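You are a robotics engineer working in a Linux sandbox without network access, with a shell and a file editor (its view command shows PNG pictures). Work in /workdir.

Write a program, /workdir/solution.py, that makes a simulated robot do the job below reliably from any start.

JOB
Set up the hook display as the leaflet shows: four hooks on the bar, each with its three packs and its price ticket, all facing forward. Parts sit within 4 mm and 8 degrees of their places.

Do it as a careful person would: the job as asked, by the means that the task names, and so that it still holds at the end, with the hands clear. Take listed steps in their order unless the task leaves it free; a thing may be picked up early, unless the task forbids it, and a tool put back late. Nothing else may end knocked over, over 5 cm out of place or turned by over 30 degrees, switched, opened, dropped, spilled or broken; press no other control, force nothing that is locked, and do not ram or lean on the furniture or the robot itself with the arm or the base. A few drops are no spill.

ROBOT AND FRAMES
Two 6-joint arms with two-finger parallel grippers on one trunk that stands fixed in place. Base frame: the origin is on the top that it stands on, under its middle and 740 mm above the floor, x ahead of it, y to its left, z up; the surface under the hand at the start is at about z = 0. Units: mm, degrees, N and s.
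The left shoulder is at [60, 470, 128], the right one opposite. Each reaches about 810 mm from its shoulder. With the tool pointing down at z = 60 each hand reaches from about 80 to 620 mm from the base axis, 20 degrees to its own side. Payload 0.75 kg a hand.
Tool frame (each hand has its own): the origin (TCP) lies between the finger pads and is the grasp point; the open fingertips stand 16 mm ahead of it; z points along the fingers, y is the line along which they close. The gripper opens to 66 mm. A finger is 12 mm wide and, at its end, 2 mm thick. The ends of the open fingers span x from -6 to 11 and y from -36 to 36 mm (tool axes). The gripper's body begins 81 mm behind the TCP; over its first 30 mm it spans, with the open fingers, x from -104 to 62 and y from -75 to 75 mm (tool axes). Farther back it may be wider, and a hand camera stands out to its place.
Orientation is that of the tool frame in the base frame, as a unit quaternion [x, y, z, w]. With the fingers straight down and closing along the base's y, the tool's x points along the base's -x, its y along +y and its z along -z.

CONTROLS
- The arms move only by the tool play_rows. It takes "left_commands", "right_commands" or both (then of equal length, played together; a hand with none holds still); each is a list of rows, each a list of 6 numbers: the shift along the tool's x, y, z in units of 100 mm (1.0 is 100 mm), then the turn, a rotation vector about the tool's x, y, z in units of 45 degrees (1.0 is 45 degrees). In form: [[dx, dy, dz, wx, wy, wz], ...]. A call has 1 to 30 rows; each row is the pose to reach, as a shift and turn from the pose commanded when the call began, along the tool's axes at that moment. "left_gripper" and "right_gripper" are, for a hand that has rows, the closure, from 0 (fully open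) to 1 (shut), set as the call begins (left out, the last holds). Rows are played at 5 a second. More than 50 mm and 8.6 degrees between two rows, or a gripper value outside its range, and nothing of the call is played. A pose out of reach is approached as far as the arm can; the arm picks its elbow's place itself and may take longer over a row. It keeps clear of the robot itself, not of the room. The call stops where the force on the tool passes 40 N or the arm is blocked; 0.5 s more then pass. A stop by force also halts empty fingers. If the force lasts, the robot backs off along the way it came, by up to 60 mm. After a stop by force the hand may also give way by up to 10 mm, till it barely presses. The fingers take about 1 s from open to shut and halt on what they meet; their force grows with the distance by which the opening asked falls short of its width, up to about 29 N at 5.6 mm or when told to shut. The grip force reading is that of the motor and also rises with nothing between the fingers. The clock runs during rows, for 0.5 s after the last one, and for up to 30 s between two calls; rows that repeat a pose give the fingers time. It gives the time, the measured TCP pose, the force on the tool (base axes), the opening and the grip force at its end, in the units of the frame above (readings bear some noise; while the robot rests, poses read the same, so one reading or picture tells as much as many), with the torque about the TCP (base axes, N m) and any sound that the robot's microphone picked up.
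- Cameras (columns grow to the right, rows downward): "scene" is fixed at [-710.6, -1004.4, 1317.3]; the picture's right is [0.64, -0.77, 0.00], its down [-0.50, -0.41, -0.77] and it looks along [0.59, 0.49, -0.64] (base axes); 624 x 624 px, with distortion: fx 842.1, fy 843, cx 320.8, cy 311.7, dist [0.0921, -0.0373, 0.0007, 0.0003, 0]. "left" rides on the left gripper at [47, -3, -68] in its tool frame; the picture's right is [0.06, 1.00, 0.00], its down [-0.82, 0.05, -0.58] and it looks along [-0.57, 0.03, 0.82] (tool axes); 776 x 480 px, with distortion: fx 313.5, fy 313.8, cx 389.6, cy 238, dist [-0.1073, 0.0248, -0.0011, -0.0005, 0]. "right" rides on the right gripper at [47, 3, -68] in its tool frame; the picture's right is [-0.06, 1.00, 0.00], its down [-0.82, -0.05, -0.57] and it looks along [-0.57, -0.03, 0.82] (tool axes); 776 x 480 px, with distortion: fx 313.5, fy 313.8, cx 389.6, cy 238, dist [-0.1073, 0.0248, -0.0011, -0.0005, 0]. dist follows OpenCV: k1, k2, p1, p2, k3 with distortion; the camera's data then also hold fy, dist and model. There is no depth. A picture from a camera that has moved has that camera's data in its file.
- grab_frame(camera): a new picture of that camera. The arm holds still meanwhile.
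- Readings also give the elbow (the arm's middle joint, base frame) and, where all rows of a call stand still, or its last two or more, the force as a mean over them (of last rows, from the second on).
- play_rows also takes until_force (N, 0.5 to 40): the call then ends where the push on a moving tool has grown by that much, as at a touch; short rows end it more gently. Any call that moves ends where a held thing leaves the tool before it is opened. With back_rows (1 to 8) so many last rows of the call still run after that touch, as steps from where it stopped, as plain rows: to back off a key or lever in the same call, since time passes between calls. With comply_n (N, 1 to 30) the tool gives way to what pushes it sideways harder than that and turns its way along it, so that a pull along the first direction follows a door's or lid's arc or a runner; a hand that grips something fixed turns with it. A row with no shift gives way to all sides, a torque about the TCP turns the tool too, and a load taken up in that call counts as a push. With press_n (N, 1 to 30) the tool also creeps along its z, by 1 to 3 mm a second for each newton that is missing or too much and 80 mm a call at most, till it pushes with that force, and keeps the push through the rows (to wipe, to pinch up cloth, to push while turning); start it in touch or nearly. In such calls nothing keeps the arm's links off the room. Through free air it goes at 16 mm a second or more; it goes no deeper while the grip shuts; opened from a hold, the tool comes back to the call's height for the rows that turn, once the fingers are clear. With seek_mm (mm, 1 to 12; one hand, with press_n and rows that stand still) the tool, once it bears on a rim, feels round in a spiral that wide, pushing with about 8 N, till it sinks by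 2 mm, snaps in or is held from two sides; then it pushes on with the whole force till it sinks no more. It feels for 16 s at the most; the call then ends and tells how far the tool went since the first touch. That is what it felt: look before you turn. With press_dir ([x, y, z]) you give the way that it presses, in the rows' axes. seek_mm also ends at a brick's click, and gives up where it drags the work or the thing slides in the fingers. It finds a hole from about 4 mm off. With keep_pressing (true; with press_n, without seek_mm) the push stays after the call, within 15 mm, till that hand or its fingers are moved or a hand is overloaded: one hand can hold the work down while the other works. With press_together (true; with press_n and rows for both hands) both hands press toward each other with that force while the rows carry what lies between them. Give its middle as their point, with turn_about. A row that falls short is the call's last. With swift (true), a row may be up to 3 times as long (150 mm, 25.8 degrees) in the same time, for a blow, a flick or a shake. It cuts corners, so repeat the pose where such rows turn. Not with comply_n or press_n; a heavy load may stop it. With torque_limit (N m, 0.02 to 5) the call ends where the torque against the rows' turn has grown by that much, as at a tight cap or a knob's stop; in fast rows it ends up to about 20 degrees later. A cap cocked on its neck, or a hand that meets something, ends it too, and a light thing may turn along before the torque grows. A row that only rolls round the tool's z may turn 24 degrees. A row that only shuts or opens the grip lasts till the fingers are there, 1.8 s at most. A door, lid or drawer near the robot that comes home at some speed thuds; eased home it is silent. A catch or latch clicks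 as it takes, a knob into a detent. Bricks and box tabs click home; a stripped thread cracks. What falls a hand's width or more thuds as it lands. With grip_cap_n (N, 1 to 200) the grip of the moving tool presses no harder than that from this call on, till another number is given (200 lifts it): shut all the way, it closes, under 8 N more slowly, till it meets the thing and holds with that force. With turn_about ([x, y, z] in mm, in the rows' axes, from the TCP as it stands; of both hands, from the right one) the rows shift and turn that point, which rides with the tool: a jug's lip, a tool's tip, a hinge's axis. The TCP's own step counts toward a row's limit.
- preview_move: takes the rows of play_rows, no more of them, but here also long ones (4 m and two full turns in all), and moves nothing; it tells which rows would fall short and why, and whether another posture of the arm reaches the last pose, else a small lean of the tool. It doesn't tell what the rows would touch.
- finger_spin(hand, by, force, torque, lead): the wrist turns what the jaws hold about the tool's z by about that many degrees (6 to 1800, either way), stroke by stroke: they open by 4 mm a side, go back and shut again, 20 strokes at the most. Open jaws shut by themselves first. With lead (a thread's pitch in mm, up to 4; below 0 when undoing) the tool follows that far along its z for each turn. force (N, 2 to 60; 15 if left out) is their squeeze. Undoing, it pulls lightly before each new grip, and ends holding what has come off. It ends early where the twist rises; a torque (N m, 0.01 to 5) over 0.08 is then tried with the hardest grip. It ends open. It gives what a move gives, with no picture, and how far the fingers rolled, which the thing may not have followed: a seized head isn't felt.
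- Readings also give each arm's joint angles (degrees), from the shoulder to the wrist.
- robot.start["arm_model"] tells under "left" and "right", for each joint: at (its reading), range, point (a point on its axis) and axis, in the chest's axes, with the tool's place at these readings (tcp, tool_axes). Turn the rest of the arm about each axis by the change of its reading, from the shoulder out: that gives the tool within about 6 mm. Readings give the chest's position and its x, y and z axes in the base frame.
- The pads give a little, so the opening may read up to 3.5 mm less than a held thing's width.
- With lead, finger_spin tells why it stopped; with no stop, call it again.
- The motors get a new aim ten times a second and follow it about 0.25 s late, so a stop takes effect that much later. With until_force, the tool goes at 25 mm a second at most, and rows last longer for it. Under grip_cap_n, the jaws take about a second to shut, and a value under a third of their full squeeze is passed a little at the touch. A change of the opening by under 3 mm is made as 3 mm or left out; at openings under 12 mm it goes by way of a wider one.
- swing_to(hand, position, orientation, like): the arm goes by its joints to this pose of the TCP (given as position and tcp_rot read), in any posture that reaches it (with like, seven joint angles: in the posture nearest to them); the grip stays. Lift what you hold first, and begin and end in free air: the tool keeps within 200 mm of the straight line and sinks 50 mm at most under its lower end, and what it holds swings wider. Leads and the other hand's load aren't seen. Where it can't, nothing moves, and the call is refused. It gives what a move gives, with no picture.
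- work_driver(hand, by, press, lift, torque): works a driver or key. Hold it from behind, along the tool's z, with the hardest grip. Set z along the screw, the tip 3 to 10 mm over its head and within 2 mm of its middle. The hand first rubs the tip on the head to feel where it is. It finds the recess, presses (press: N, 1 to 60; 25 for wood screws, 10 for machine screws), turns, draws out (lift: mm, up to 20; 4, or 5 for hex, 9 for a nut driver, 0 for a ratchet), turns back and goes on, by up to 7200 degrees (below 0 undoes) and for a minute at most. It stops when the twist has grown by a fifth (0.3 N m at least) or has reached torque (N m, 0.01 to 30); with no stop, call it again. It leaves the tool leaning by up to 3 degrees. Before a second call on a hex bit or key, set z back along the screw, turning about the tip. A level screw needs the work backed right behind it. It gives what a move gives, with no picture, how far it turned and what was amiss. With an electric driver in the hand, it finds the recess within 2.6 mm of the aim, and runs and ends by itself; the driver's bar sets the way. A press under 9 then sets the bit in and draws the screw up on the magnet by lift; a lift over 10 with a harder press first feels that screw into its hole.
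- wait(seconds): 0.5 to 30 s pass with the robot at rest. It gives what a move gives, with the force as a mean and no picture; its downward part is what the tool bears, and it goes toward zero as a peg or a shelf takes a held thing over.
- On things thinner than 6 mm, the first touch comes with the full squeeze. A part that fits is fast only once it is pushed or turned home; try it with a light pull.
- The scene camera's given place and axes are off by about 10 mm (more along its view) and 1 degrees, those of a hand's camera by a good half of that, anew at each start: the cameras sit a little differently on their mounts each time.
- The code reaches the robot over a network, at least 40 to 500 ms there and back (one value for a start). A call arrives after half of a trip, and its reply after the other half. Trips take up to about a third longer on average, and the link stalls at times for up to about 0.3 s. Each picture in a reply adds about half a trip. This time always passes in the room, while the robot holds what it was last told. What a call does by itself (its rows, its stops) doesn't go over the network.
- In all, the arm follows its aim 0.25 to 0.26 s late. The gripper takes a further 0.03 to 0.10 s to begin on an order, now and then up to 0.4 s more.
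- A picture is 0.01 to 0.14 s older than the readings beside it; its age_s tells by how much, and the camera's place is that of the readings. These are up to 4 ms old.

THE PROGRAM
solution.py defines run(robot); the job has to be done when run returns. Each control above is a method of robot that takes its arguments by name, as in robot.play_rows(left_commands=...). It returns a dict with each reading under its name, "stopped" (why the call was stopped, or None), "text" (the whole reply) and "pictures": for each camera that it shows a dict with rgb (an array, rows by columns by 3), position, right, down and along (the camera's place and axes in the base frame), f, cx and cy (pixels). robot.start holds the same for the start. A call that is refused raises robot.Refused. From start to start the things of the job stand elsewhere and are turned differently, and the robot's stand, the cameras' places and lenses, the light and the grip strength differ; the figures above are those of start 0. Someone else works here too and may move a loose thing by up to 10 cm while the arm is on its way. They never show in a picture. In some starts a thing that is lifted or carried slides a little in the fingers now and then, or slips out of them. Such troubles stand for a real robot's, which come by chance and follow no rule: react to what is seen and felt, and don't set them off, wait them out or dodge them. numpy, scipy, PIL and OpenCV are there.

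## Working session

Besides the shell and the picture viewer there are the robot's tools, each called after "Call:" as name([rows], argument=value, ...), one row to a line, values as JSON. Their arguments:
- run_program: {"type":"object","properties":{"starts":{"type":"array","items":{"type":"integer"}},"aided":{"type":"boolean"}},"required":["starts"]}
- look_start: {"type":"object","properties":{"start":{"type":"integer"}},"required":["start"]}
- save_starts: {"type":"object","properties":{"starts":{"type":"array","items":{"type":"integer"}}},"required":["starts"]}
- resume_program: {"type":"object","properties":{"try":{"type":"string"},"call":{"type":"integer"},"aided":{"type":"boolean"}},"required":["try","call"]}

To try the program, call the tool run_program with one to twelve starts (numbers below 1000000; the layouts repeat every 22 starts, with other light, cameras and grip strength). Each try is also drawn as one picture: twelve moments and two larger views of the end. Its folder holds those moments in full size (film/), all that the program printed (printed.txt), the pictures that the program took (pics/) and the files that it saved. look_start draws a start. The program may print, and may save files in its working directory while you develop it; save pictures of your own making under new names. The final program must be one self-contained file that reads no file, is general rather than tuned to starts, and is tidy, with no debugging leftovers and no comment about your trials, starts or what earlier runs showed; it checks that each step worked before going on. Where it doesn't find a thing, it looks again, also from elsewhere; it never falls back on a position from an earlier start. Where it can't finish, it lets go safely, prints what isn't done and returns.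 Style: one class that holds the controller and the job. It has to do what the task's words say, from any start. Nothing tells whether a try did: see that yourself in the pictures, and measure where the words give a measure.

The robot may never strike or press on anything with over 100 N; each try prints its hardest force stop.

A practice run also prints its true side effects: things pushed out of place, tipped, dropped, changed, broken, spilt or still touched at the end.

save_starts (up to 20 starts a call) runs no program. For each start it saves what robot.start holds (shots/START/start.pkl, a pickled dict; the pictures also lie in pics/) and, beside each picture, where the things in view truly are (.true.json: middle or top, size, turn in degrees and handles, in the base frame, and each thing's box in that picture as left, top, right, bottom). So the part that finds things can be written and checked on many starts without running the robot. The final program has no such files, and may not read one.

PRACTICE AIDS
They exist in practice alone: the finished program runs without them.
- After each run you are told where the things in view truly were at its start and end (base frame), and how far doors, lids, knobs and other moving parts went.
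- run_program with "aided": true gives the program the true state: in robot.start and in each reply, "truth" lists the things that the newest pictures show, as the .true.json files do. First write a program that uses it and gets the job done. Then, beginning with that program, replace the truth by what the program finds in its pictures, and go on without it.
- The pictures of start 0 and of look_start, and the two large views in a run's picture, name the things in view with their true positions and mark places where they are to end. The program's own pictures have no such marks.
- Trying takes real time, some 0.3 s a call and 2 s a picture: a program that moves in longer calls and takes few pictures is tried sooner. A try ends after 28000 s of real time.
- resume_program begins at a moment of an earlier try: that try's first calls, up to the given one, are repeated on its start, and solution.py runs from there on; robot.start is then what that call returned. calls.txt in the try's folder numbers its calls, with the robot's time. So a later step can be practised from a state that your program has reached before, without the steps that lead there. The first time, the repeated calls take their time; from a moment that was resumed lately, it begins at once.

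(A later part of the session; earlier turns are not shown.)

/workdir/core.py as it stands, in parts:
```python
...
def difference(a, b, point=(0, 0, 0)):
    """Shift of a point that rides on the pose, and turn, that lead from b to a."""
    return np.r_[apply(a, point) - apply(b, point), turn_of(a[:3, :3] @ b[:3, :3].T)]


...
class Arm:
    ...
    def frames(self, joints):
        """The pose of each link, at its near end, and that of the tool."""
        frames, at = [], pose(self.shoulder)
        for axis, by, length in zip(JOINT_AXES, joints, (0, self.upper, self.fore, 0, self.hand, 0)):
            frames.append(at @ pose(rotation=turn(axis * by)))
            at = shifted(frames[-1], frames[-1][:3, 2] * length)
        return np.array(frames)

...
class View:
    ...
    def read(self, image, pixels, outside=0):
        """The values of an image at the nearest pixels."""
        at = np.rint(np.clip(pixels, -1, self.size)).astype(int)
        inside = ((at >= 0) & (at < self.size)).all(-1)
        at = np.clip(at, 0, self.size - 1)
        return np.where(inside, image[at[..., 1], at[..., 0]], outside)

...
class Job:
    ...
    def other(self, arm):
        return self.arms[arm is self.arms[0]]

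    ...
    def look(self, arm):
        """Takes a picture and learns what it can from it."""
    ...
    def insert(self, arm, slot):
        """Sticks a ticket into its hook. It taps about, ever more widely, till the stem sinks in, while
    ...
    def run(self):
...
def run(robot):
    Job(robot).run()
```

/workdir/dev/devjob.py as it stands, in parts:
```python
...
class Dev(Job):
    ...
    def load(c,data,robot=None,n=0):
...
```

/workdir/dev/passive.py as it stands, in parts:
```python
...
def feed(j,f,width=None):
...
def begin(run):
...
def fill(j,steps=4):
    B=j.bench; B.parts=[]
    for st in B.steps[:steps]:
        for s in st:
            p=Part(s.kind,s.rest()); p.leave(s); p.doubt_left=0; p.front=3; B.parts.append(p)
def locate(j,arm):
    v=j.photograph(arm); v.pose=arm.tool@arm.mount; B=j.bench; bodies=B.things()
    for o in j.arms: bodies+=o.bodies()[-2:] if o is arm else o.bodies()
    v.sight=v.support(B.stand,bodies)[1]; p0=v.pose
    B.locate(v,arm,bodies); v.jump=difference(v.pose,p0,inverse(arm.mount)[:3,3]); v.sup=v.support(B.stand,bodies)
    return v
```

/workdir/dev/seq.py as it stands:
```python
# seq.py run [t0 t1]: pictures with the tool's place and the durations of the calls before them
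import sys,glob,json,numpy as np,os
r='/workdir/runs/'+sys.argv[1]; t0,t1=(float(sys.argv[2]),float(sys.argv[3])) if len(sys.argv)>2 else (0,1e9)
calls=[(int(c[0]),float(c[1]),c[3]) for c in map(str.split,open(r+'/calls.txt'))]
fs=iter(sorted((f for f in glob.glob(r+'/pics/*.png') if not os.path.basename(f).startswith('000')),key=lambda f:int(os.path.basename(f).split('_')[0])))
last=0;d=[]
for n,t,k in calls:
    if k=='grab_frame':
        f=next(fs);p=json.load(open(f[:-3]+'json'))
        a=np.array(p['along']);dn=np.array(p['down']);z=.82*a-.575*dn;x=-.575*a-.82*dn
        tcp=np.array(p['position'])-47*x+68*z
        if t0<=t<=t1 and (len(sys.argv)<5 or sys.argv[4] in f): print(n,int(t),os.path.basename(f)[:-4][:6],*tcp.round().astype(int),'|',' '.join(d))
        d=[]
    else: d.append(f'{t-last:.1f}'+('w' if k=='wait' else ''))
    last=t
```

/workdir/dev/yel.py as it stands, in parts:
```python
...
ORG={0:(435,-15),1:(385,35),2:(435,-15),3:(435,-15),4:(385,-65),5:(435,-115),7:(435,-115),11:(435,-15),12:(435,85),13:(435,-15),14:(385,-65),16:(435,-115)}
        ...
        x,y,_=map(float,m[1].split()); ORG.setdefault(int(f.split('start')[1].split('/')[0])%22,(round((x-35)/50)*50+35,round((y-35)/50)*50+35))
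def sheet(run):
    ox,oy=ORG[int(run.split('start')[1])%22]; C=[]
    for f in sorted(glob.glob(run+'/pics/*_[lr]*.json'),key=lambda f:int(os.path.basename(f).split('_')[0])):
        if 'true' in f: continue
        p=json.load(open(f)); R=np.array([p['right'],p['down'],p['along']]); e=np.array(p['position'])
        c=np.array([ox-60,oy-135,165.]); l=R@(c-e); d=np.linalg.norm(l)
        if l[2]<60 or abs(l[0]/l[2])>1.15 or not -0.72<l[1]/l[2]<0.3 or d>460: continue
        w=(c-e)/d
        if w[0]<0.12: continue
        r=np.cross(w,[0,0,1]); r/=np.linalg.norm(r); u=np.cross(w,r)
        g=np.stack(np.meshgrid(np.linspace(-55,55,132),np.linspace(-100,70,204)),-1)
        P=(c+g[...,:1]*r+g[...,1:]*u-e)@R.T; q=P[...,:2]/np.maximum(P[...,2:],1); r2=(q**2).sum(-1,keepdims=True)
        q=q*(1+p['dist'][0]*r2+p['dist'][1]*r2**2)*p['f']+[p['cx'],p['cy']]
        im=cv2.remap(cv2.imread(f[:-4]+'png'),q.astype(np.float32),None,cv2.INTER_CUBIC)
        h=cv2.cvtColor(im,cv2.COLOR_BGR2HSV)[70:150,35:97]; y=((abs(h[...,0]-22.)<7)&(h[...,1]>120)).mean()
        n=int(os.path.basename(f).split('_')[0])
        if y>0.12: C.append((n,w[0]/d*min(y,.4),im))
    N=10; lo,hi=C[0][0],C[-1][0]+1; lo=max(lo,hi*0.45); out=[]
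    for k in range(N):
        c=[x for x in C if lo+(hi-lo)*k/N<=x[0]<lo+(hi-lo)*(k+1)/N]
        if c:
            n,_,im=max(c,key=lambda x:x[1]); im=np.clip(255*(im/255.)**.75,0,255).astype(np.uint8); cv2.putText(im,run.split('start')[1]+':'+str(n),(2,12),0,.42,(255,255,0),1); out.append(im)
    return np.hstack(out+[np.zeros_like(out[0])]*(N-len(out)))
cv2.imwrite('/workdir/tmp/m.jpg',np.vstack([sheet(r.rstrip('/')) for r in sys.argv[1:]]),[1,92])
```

View /workdir/tmp/yelA.jpg

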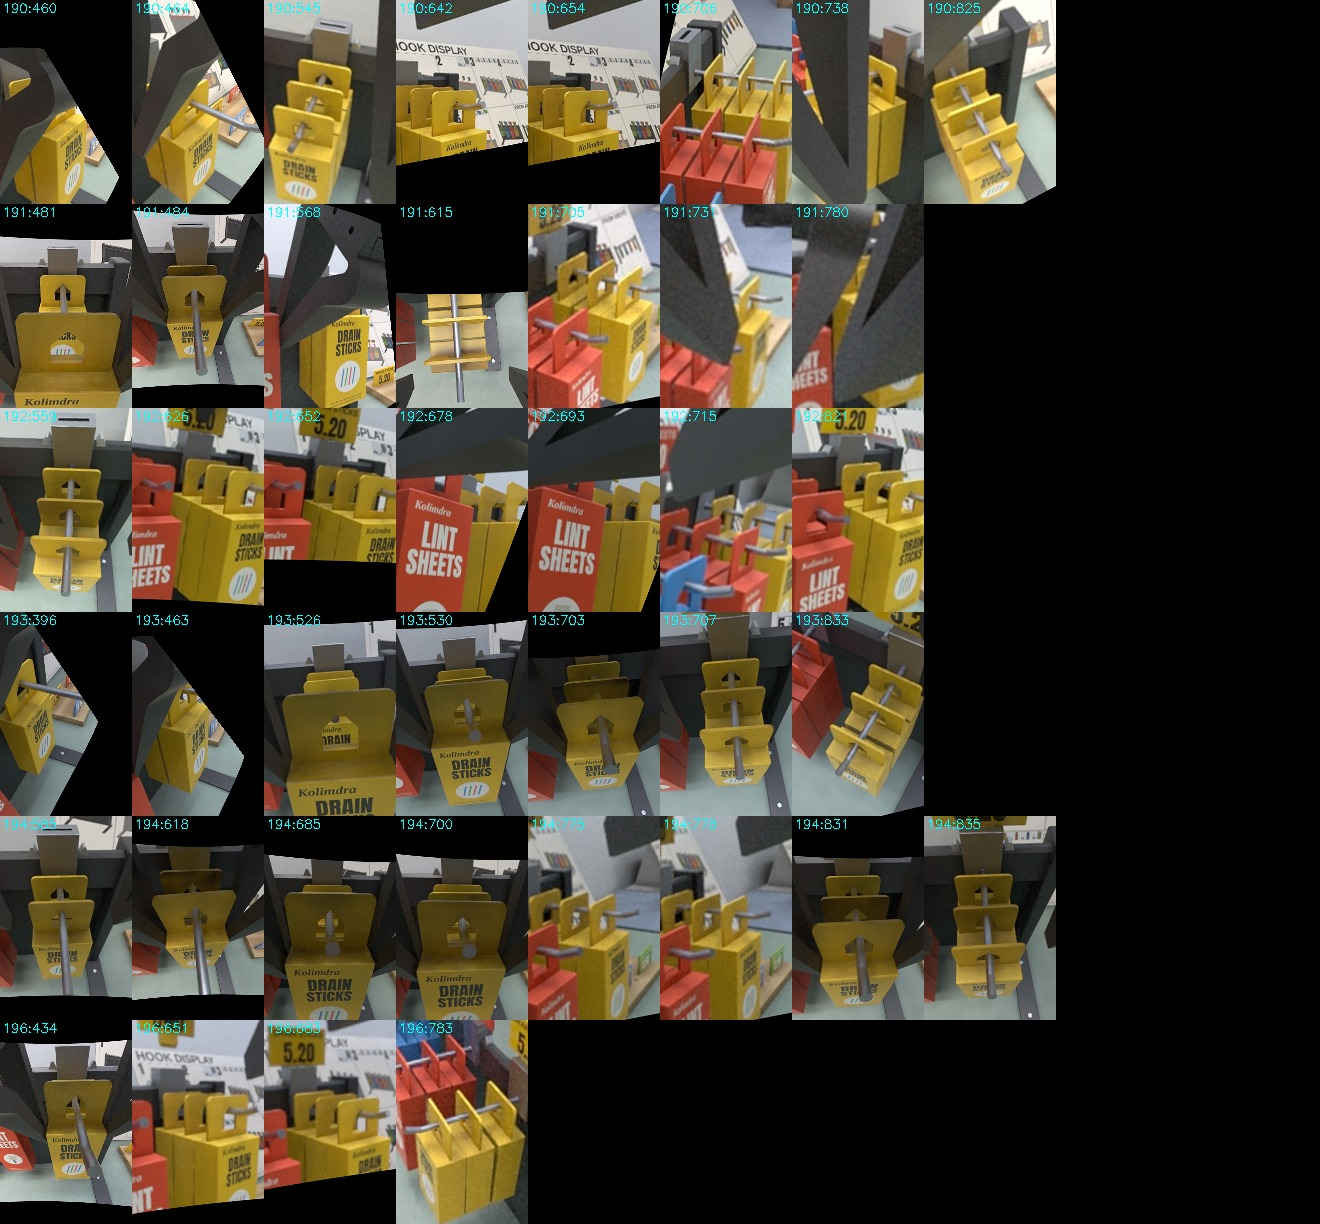

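View /workdir/tmp/yelB.jpg

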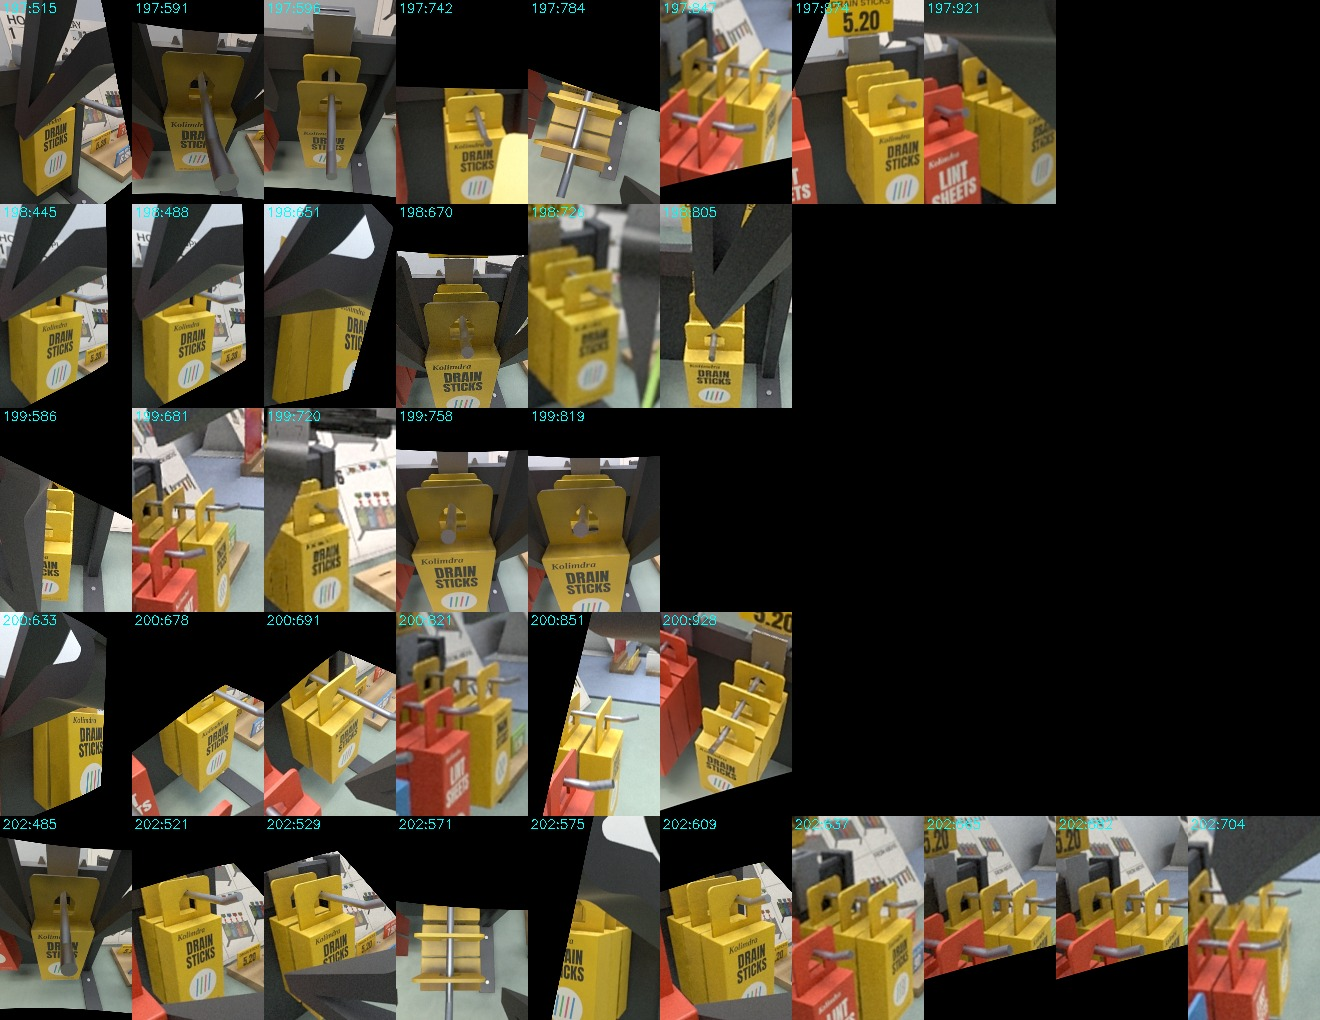

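View /workdir/runs/059_start194/film.png

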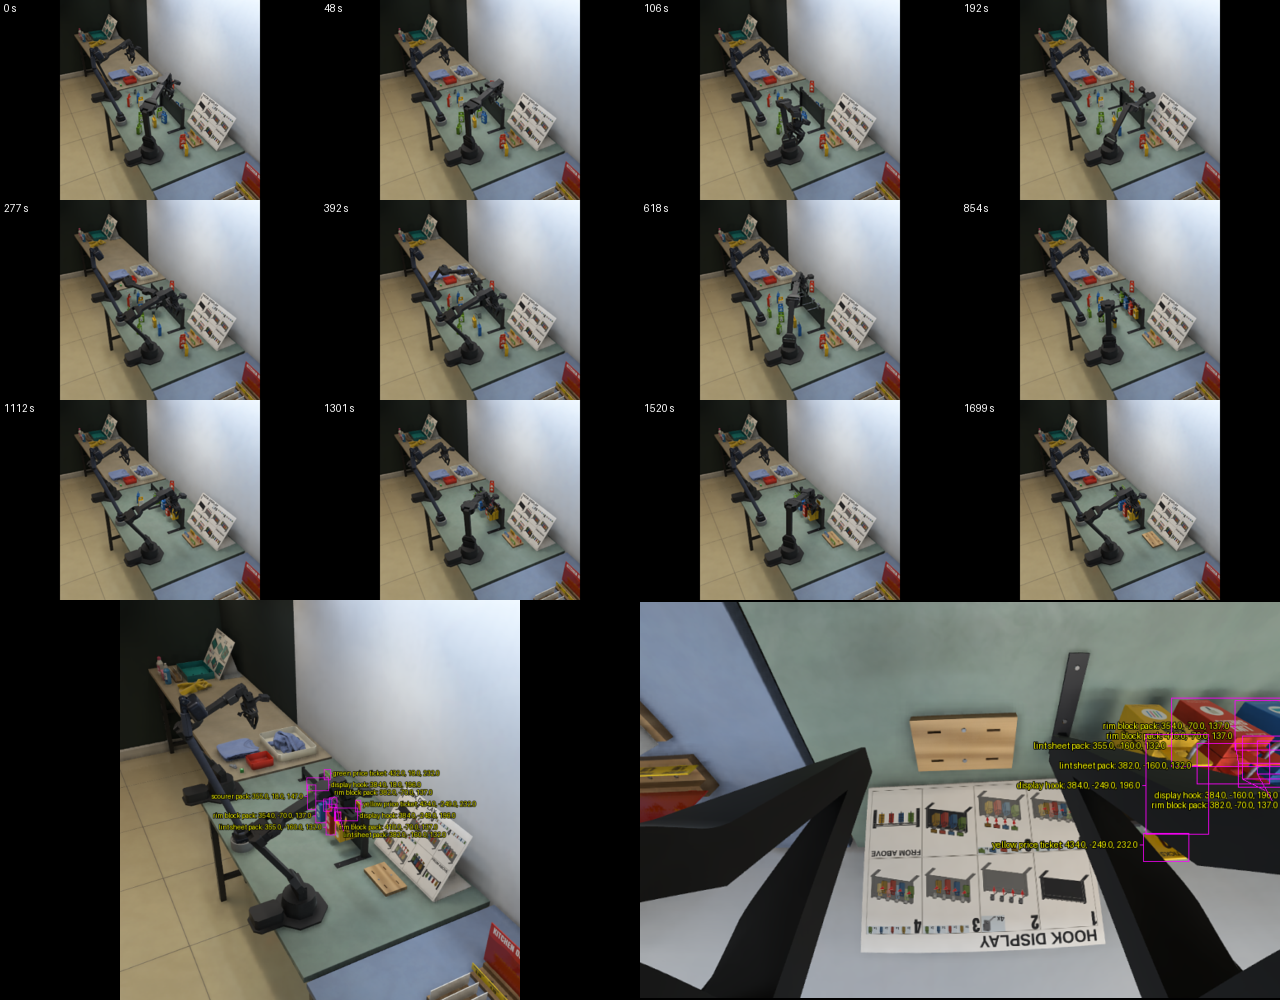

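```bash
cd /workdir; cat > dev/tix.py <<'E'
# tix.py run...: the last two front views of each ticket's place -> tmp/m.jpg
import sys,glob,json,cv2,os,numpy as np
src=open('/workdir/dev/yel.py').read(); exec(src[:src.index('def sheet')])
HUE={135:42,45:106,-45:2,-135:22}
def row(run):
    ox,oy=ORG[int(run.split('start')[1])%22]; out={y:[] for y in HUE}
    fs=sorted((f for f in glob.glob(run+'/pics/*_[lr]*.json') if 'true' not in f),key=lambda f:-int(os.path.basename(f).split('_')[0]))
    last=os.path.basename(fs[0]).split('_')[0]
    for f in fs[:90]:
        p=json.load(open(f)); R=np.array([p['right'],p['down'],p['along']]); e=np.array(p['position']); pic=cv2.imread(f[:-4]+'png')
        for y,hue in HUE.items():
            c=np.array([ox,oy+y,230.]); l=R@(c-e); d=np.linalg.norm(l); w=(c-e)/d
            if len(out[y])>1 or l[2]<50 or w[0]<0.25 or abs(l[0]/l[2])>1.3 or abs(l[1]/l[2])>0.8: continue
            g=np.stack(np.meshgrid(np.linspace(-58,58,150),np.linspace(-42,42,108)),-1)
            P=(c-g[...,:1]*[0,1,0]-g[...,1:]*[0,0,1]-e)@R.T; q=P[...,:2]/np.maximum(P[...,2:],1); r2=(q**2).sum(-1,keepdims=True)
            im=cv2.remap(pic,(q*(1+p['dist'][0]*r2+p['dist'][1]*r2**2)*p['f']+[p['cx'],p['cy']]).astype(np.float32),None,cv2.INTER_CUBIC)
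            h=cv2.cvtColor(im,cv2.COLOR_BGR2HSV).astype(float); s=((abs((h[...,0]-hue+90)%180-90)<9)&(h[...,1]>90)&(h[...,2]>50))[:85].mean()
            if s>0.13:
                im=np.clip(255*(im/255.)**.75,0,255).astype(np.uint8); cv2.putText(im,run.split('start')[1]+':'+os.path.basename(f).split('_')[0]+'/'+last,(2,104),0,.42,(255,255,0),1); out[y].append(im)
    return np.hstack([i for y in HUE for i in (out[y]+[np.zeros((108,150,3),np.uint8)]*2)[:2]])
cv2.imwrite('/workdir/tmp/m.jpg',np.vstack([row(r.rstrip('/')) for r in sys.argv[1:]]),[1,92])
E
python dev/tix.py runs/059_start19{0,1,2,3,4,6,7,8,9} runs/059_start20{0,2}
```

```text
(no output)
```

View /workdir/tmp/m.jpg

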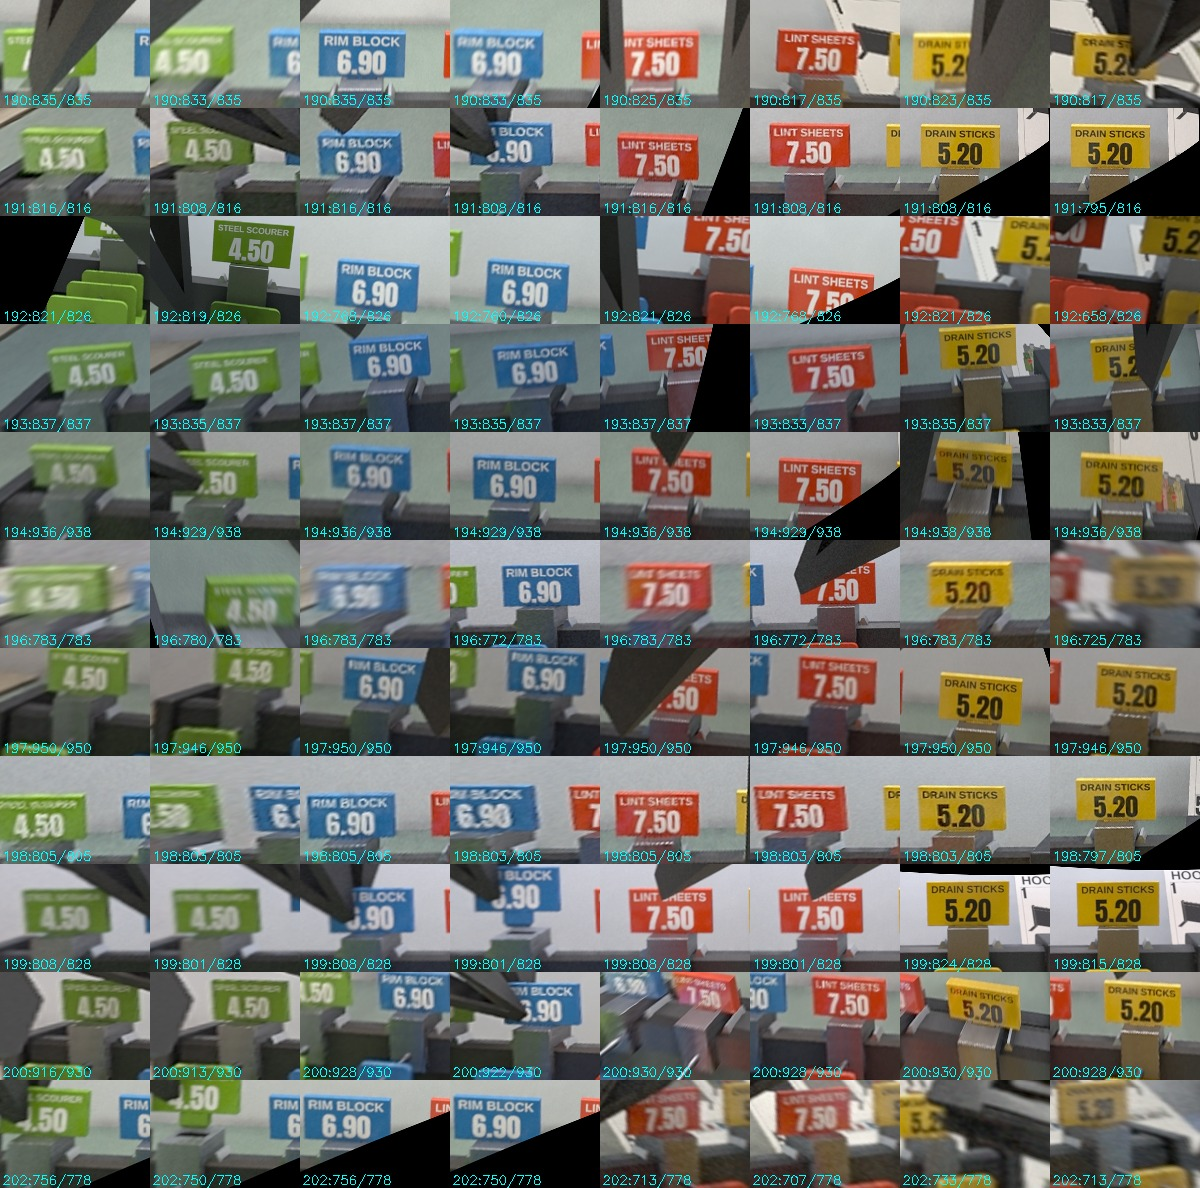

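```bash
cd /workdir; python dev/near.py 059_start195 440 222 50 75 0 1800 420 6; cp tmp/m.jpg tmp/h195.jpg; python dev/seq.py 059_start197 90 330 | head -32; grep -n -A32 "    def error" src/*.py | grep -v b_arm | cut -d- -f3- | head -60
```

```text
66
28 96 038_ri 426 -235 332 | 8.6
32 108 043_le 487 425 237 | 9.4 1.0 2.2
34 112 046_le 498 221 214 | 3.2
37 118 050_le 225 40 278 | 5.2 0.8
41 127 055_ri 288 -387 228 | 5.3 0.9 2.7
44 163 059_ri 485 -231 222 | 34.8 1.2
47 170 062_ri 519 -28 144 | 2.3 4.6
55 179 071_ri 520 -27 145 | 2.7 0.8 0.8 0.8 2.0 1.1 1.6
57 186 074_ri 424 -183 288 | 6.1
59 188 076_ri 398 -38 304 | 2.3
61 193 078_ri 478 -143 287 | 5.0
65 225 083_le 319 86 233 | 26.4 4.7 1.2
68 229 086_le 357 72 110 | 1.5 1.6
76 238 095_le 366 73 85 | 2.3 0.8 0.8 0.8 0.7 2.5 1.2
79 246 099_le 103 69 102 | 5.7 2.1
81 247 101_le 103 67 108 | 1.3
86 253 106_le 109 58 112 | 2.0 1.3 1.2 1.6
90 269 111_le 434 63 241 | 9.0 4.8 1.9
93 277 115_le 533 70 82 | 5.9 1.7
99 284 121_le 532 66 59 | 2.2 0.9 0.8 1.9 1.7
102 292 125_le 88 -111 69 | 5.4 2.5
104 294 127_le 91 -114 75 | 1.9
106 300 129_le 92 -94 76 | 5.2
111 306 134_le 83 -91 80 | 2.1 1.1 1.2 1.6
114 313 138_le 352 360 192 | 5.5 1.5
117 316 141_le 408 428 97 | 1.3 2.0
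122 322 146_le 411 425 78 | 2.3 0.7 1.2 1.2
124 326 148_le 413 212 258 | 4.4
126 328 151_le 437 213 250 | 1.8

src/b_things.py:386:    def error(self):
        """Shift and turn of its part from where it belongs, as the latest pictures agree on it."""
        return np.median([difference(at, self.nominal, self.kind.shape.middle)
                          for at in self.sightings or [self.part.pose]], axis=0)

    def consensus(self):
        """The pose on which those pictures agree."""
        return nudged(self.nominal, self.error(), apply(self.nominal, self.kind.shape.middle))

    @property
    def done(self):
        return self.filled and (np.linalg.norm(self.error().reshape(2, 3), axis=1) < TOLERANCE).all()

    def astray(self, covered):
        """Whether its part should be set right. Until it is covered by what comes after it, that
        is so when it is near the limits; a hook has to leave most of the tolerance to its packs."""
        error = self.error()
        if self.kind is HOOKS:
            return error[2] > 1 or not covered and abs(error[1]) > 1.1
        if self.kind.name == 'pack':
            return not self.done or abs(error[0]) > (2.7 if covered else 1.8) or abs(error[5]) > TOLERANCE[1] - 1
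        return error[2] > 3 or np.linalg.norm(error[3:]) > TOLERANCE[1] - 0.5


def display_slots(origin):
    """All places in the leaflet's steps: hooks, three rounds of packs, tickets."""
    hooks = [Slot(HOOKS, origin + (0, y, BAR_TOP), f'hook {k + 1}') for k, y in enumerate(NOTCHES)]
    steps = [[Slot(PACKS[colour], on_prong(ahead) - Z * HANG, f'{colour} pack {k + 1}', hook)
              for colour, hook in zip(COLOURS, hooks)] for k, ahead in enumerate(PACK_PLACES)]
    tickets = [Slot(TICKETS[colour], (0, 0, 16), f'{colour} ticket', hook) for colour, hook in zip(COLOURS, hooks)]
    return [hooks] + steps + [tickets]
```

View /workdir/tmp/h195.jpg

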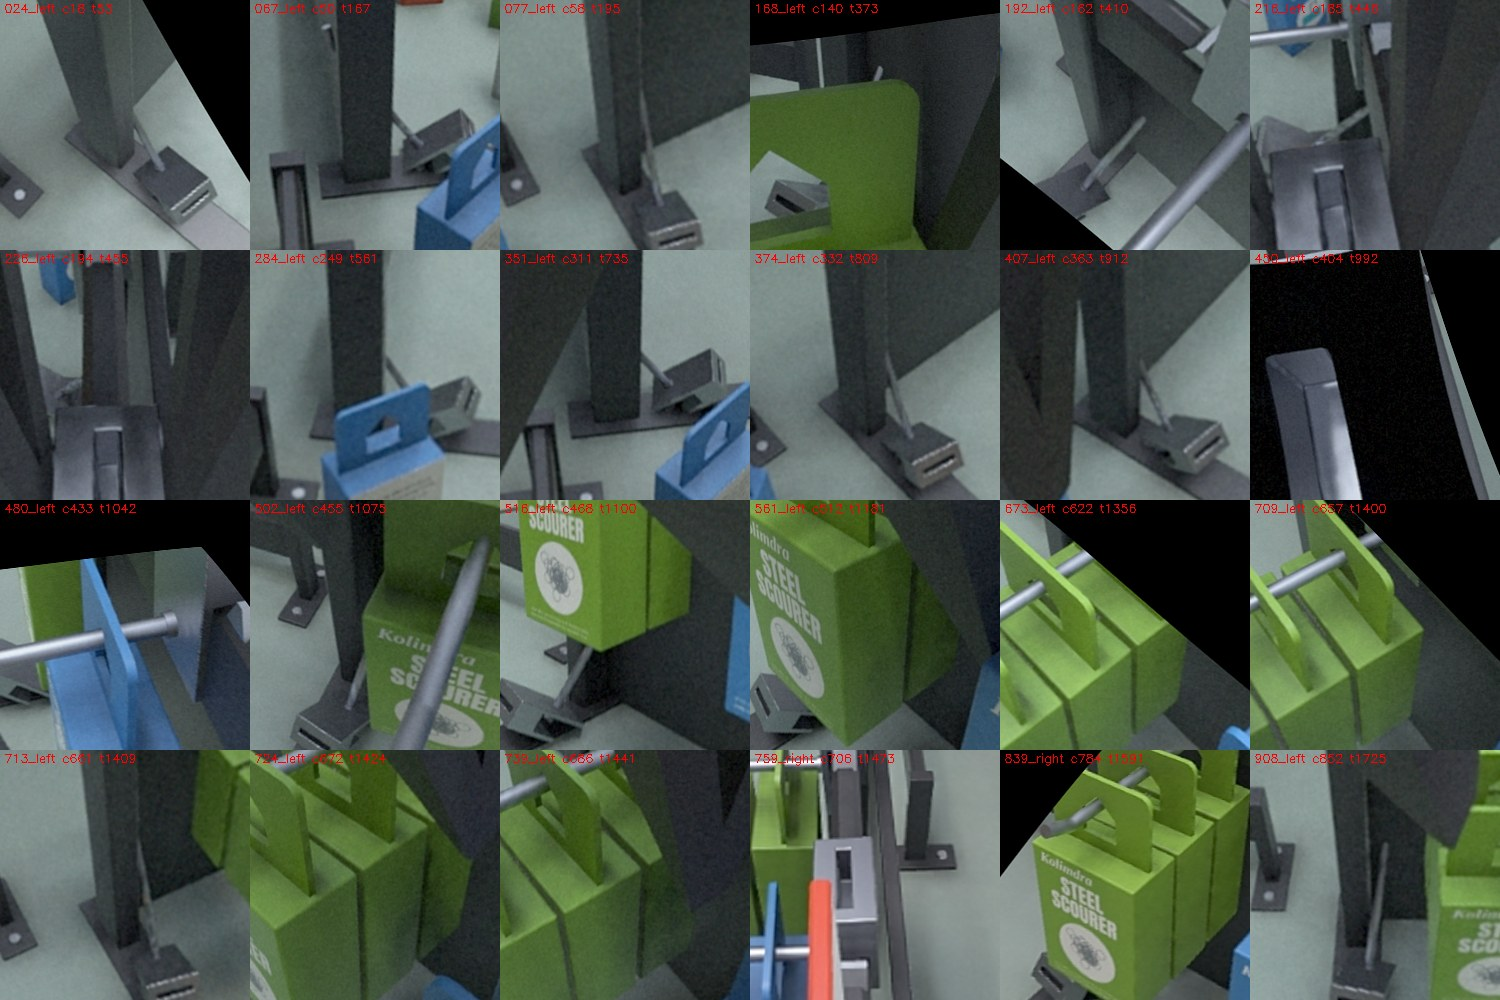

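Call:
save_starts(starts=[190,191,192,193,194,196,197,198,199,200,202])

```text
shots/190: start.pkl, pics/000_scene.true.json, pics/000_right.true.json, pics/000_left.true.json
shots/191: start.pkl, pics/000_scene.true.json, pics/000_right.true.json, pics/000_left.true.json
shots/192: start.pkl, pics/000_scene.true.json, pics/000_right.true.json, pics/000_left.true.json
shots/193: start.pkl, pics/000_scene.true.json, pics/000_right.true.json, pics/000_left.true.json
shots/194: start.pkl, pics/000_scene.true.json, pics/000_right.true.json, pics/000_left.true.json
shots/196: start.pkl, pics/000_scene.true.json, pics/000_right.true.json, pics/000_left.true.json
shots/197: start.pkl, pics/000_scene.true.json, pics/000_right.true.json, pics/000_left.true.json
shots/198: start.pkl, pics/000_scene.true.json, pics/000_right.true.json, pics/000_left.true.json
shots/199: start.pkl, pics/000_scene.true.json, pics/000_right.true.json, pics/000_left.true.json
shots/200: start.pkl, pics/000_scene.true.json, pics/000_right.true.json, pics/000_left.true.json
shots/202: start.pkl, pics/000_scene.true.json, pics/000_right.true.json, pics/000_left.true.json
```

```bash
cd /workdir; cat > tmp/ymeas.py <<'E'
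import sys; sys.path.insert(0,'/workdir/dev')
from passive import *
RED={190:(385,361,333,305),191:(435,410,382,353),192:(435,409,383,354),193:(435,408,382,354),194:(435,411,382,355),196:(435,410,384,355),
     197:(435,409,382,355),198:(435,410,381,354),199:(385,360,333,303),200:(435,410,382,355),202:(385,360,331,304)}
n=int(sys.argv[1]); j,P=begin(f'059_start{n}'); B=j.bench
def feed2(f):
    arm=feed(j,f); o=j.other(arm); o.read=o.frames(o.parked)[5]; return arm
for c,t,f in P[:8]: j.look(feed(j,f,66))
B.parts=[]
for c,t,f in P[8:-45:6]: locate(j,feed2(f))
seen={}
for c,t,f in P[-45:]:
    if not all(s.filled for st in B.steps[:4] for s in st): fill(j)
    B.parts=[p for p in B.parts if p.slot]
    for p in B.parts: p.nearest=np.inf
    v=j.look(feed2(f))
    for st in B.steps[1:4]:
        for s in st[2:]:
            if v.located and s.filled and s.part.seen==v.number:
                seen.setdefault(s.name,[]).append(difference(s.part.pose,s.nominal,s.kind.shape.middle))
E={k:np.median(v[-3:],axis=0) for k,v in seen.items()}; nan=np.full(6,np.nan)
o,*r=RED[n]
print('RES',n,'yellow mm',[round(float(np.linalg.norm(E.get(f'yellow pack {k}',nan)[:3])),1) for k in (1,2,3)],
 'deg',[round(float(np.linalg.norm(E.get(f'yellow pack {k}',nan)[3:])),1) for k in (1,2,3)],
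 'red x measured-true',[round(float(E.get(f'red pack {k+1}',nan)[0]-(r[k]-o+25.2+28*k)),1) for k in range(3)])
E
export OMP_NUM_THREADS=1 OPENBLAS_NUM_THREADS=1; echo 192 193 194 196 197 198 199 200 202 190 191 | tr ' ' '\n' | timeout 570 xargs -P2 -I{} sh -c 'python tmp/ymeas.py {} 2>&1 | tail -1'
```

```text
RES 192 yellow mm [1.4, 2.0, 3.0] deg [0.2, 0.3, 0.2] red x measured-true [0.3, 0.3, 0.3]
RES 193 yellow mm [1.3, 2.0, 2.9] deg [0.5, 0.2, 0.2] red x measured-true [1.0, -0.2, 0.1]
RES 194 yellow mm [1.2, 1.8, 2.8] deg [0.2, 0.5, 0.4] red x measured-true [0.3, -0.3, 0.2]
RES 196 yellow mm [1.8, 2.7, 3.3] deg [0.2, 0.4, 0.2] red x measured-true [0.1, -0.3, -0.3]
RES 197 yellow mm [2.5, 2.2, 2.7] deg [0.3, 0.4, 0.3] red x measured-true [0.1, 0.7, -0.5]
RES 198 yellow mm [2.7, 3.2, 3.0] deg [0.8, 0.1, 0.2] red x measured-true [-0.4, -0.6, -0.7]
RES 199 yellow mm [1.8, 2.0, 2.8] deg [0.2, 0.3, 0.1] red x measured-true [0.1, 0.1, 0.6]
RES 200 yellow mm [0.9, 1.8, 2.9] deg [0.2, 0.2, 0.2] red x measured-true [-0.0, -0.3, -0.2]
RES 202 yellow mm [2.8, 2.7, 2.9] deg [0.5, 0.3, 0.3] red x measured-true [0.4, 0.4, 0.1]
RES 190 yellow mm [1.5, 1.9, 3.3] deg [0.3, 0.6, 0.3] red x measured-true [-0.1, -0.3, -0.1]
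```

```bash
cd /workdir; sed -n 1,32p solution.py; grep -n -i -E "open\(|pickle|imwrite|imread|np\.load|truth|debug|todo|start [0-9]|earlier run|trial" solution.py; grep -n "print(" solution.py; awk 'length>120' solution.py | wc -l; cmp solution.py runs/059_start202/solution.py && echo "same as tried"
```

```text
"""Sets up the hook display: four hooks on the bar, three packs on each, and the price tickets.

Units are mm, degrees and N. A pose is a 4 x 4 matrix. The frame of every part is the one it has
on the finished display: x away from the robot, y to the left, z up.
"""
import collections
import copy
import functools
import itertools
import math

import cv2
import numpy as np
from scipy.sparse.csgraph import dijkstra
from scipy.spatial.transform import Rotation

X, Y, Z = np.eye(3)
JOINT_AXES = np.array([Z, Y, Y, Z, Y, Z])


# ---------------------------------------------------------------------------------------- poses

def unit(v):
    return v / (np.linalg.norm(v, axis=-1, keepdims=True) + 1e-12)


def turn(vector):
    """Rotation matrix of a rotation vector in degrees."""
    return cv2.Rodrigues(np.radians(np.asarray(vector, float)))[0]


def turn_of(matrix):
1333:    def is_open(self, slot):
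2544:            slots = [slot for slot in step if slot.failures < 6 and self.bench.is_open(slot)]
2725:        free = self.bench.is_open(slot) if slot else station.rooms[0].clear([(part.shape, station.way[0])], 10)
1435:            self.read_print(own, part, bodies)
1571:                self.read_print(view, part, bodies)
1617:    def read_print(view, part, bodies):
1667:        self.read_print(view, part, bodies)
2042:                print(f'Warning: {line}.')
2931:                print(f'Setback: {setback}.')
2942:                print(f'Setback: {setback}.')
2944:        print('Not done: ' + ', '.join(undone) + '.' if undone else 'The display is set up.')
2948:            print('Not done: the stand is nowhere to be seen.')
0
same as tried
```

```bash
cd /workdir; timeout 300 python tmp/ymeas.py 191 2>&1 | tail -1; cmp solution.py runs/059_start202/solution.py && echo "same as tried"
```

```text
RES 191 yellow mm [1.1, 2.3, 3.0] deg [0.2, 0.2, 0.4] red x measured-true [0.1, 0.1, 0.2]
same as tried
```

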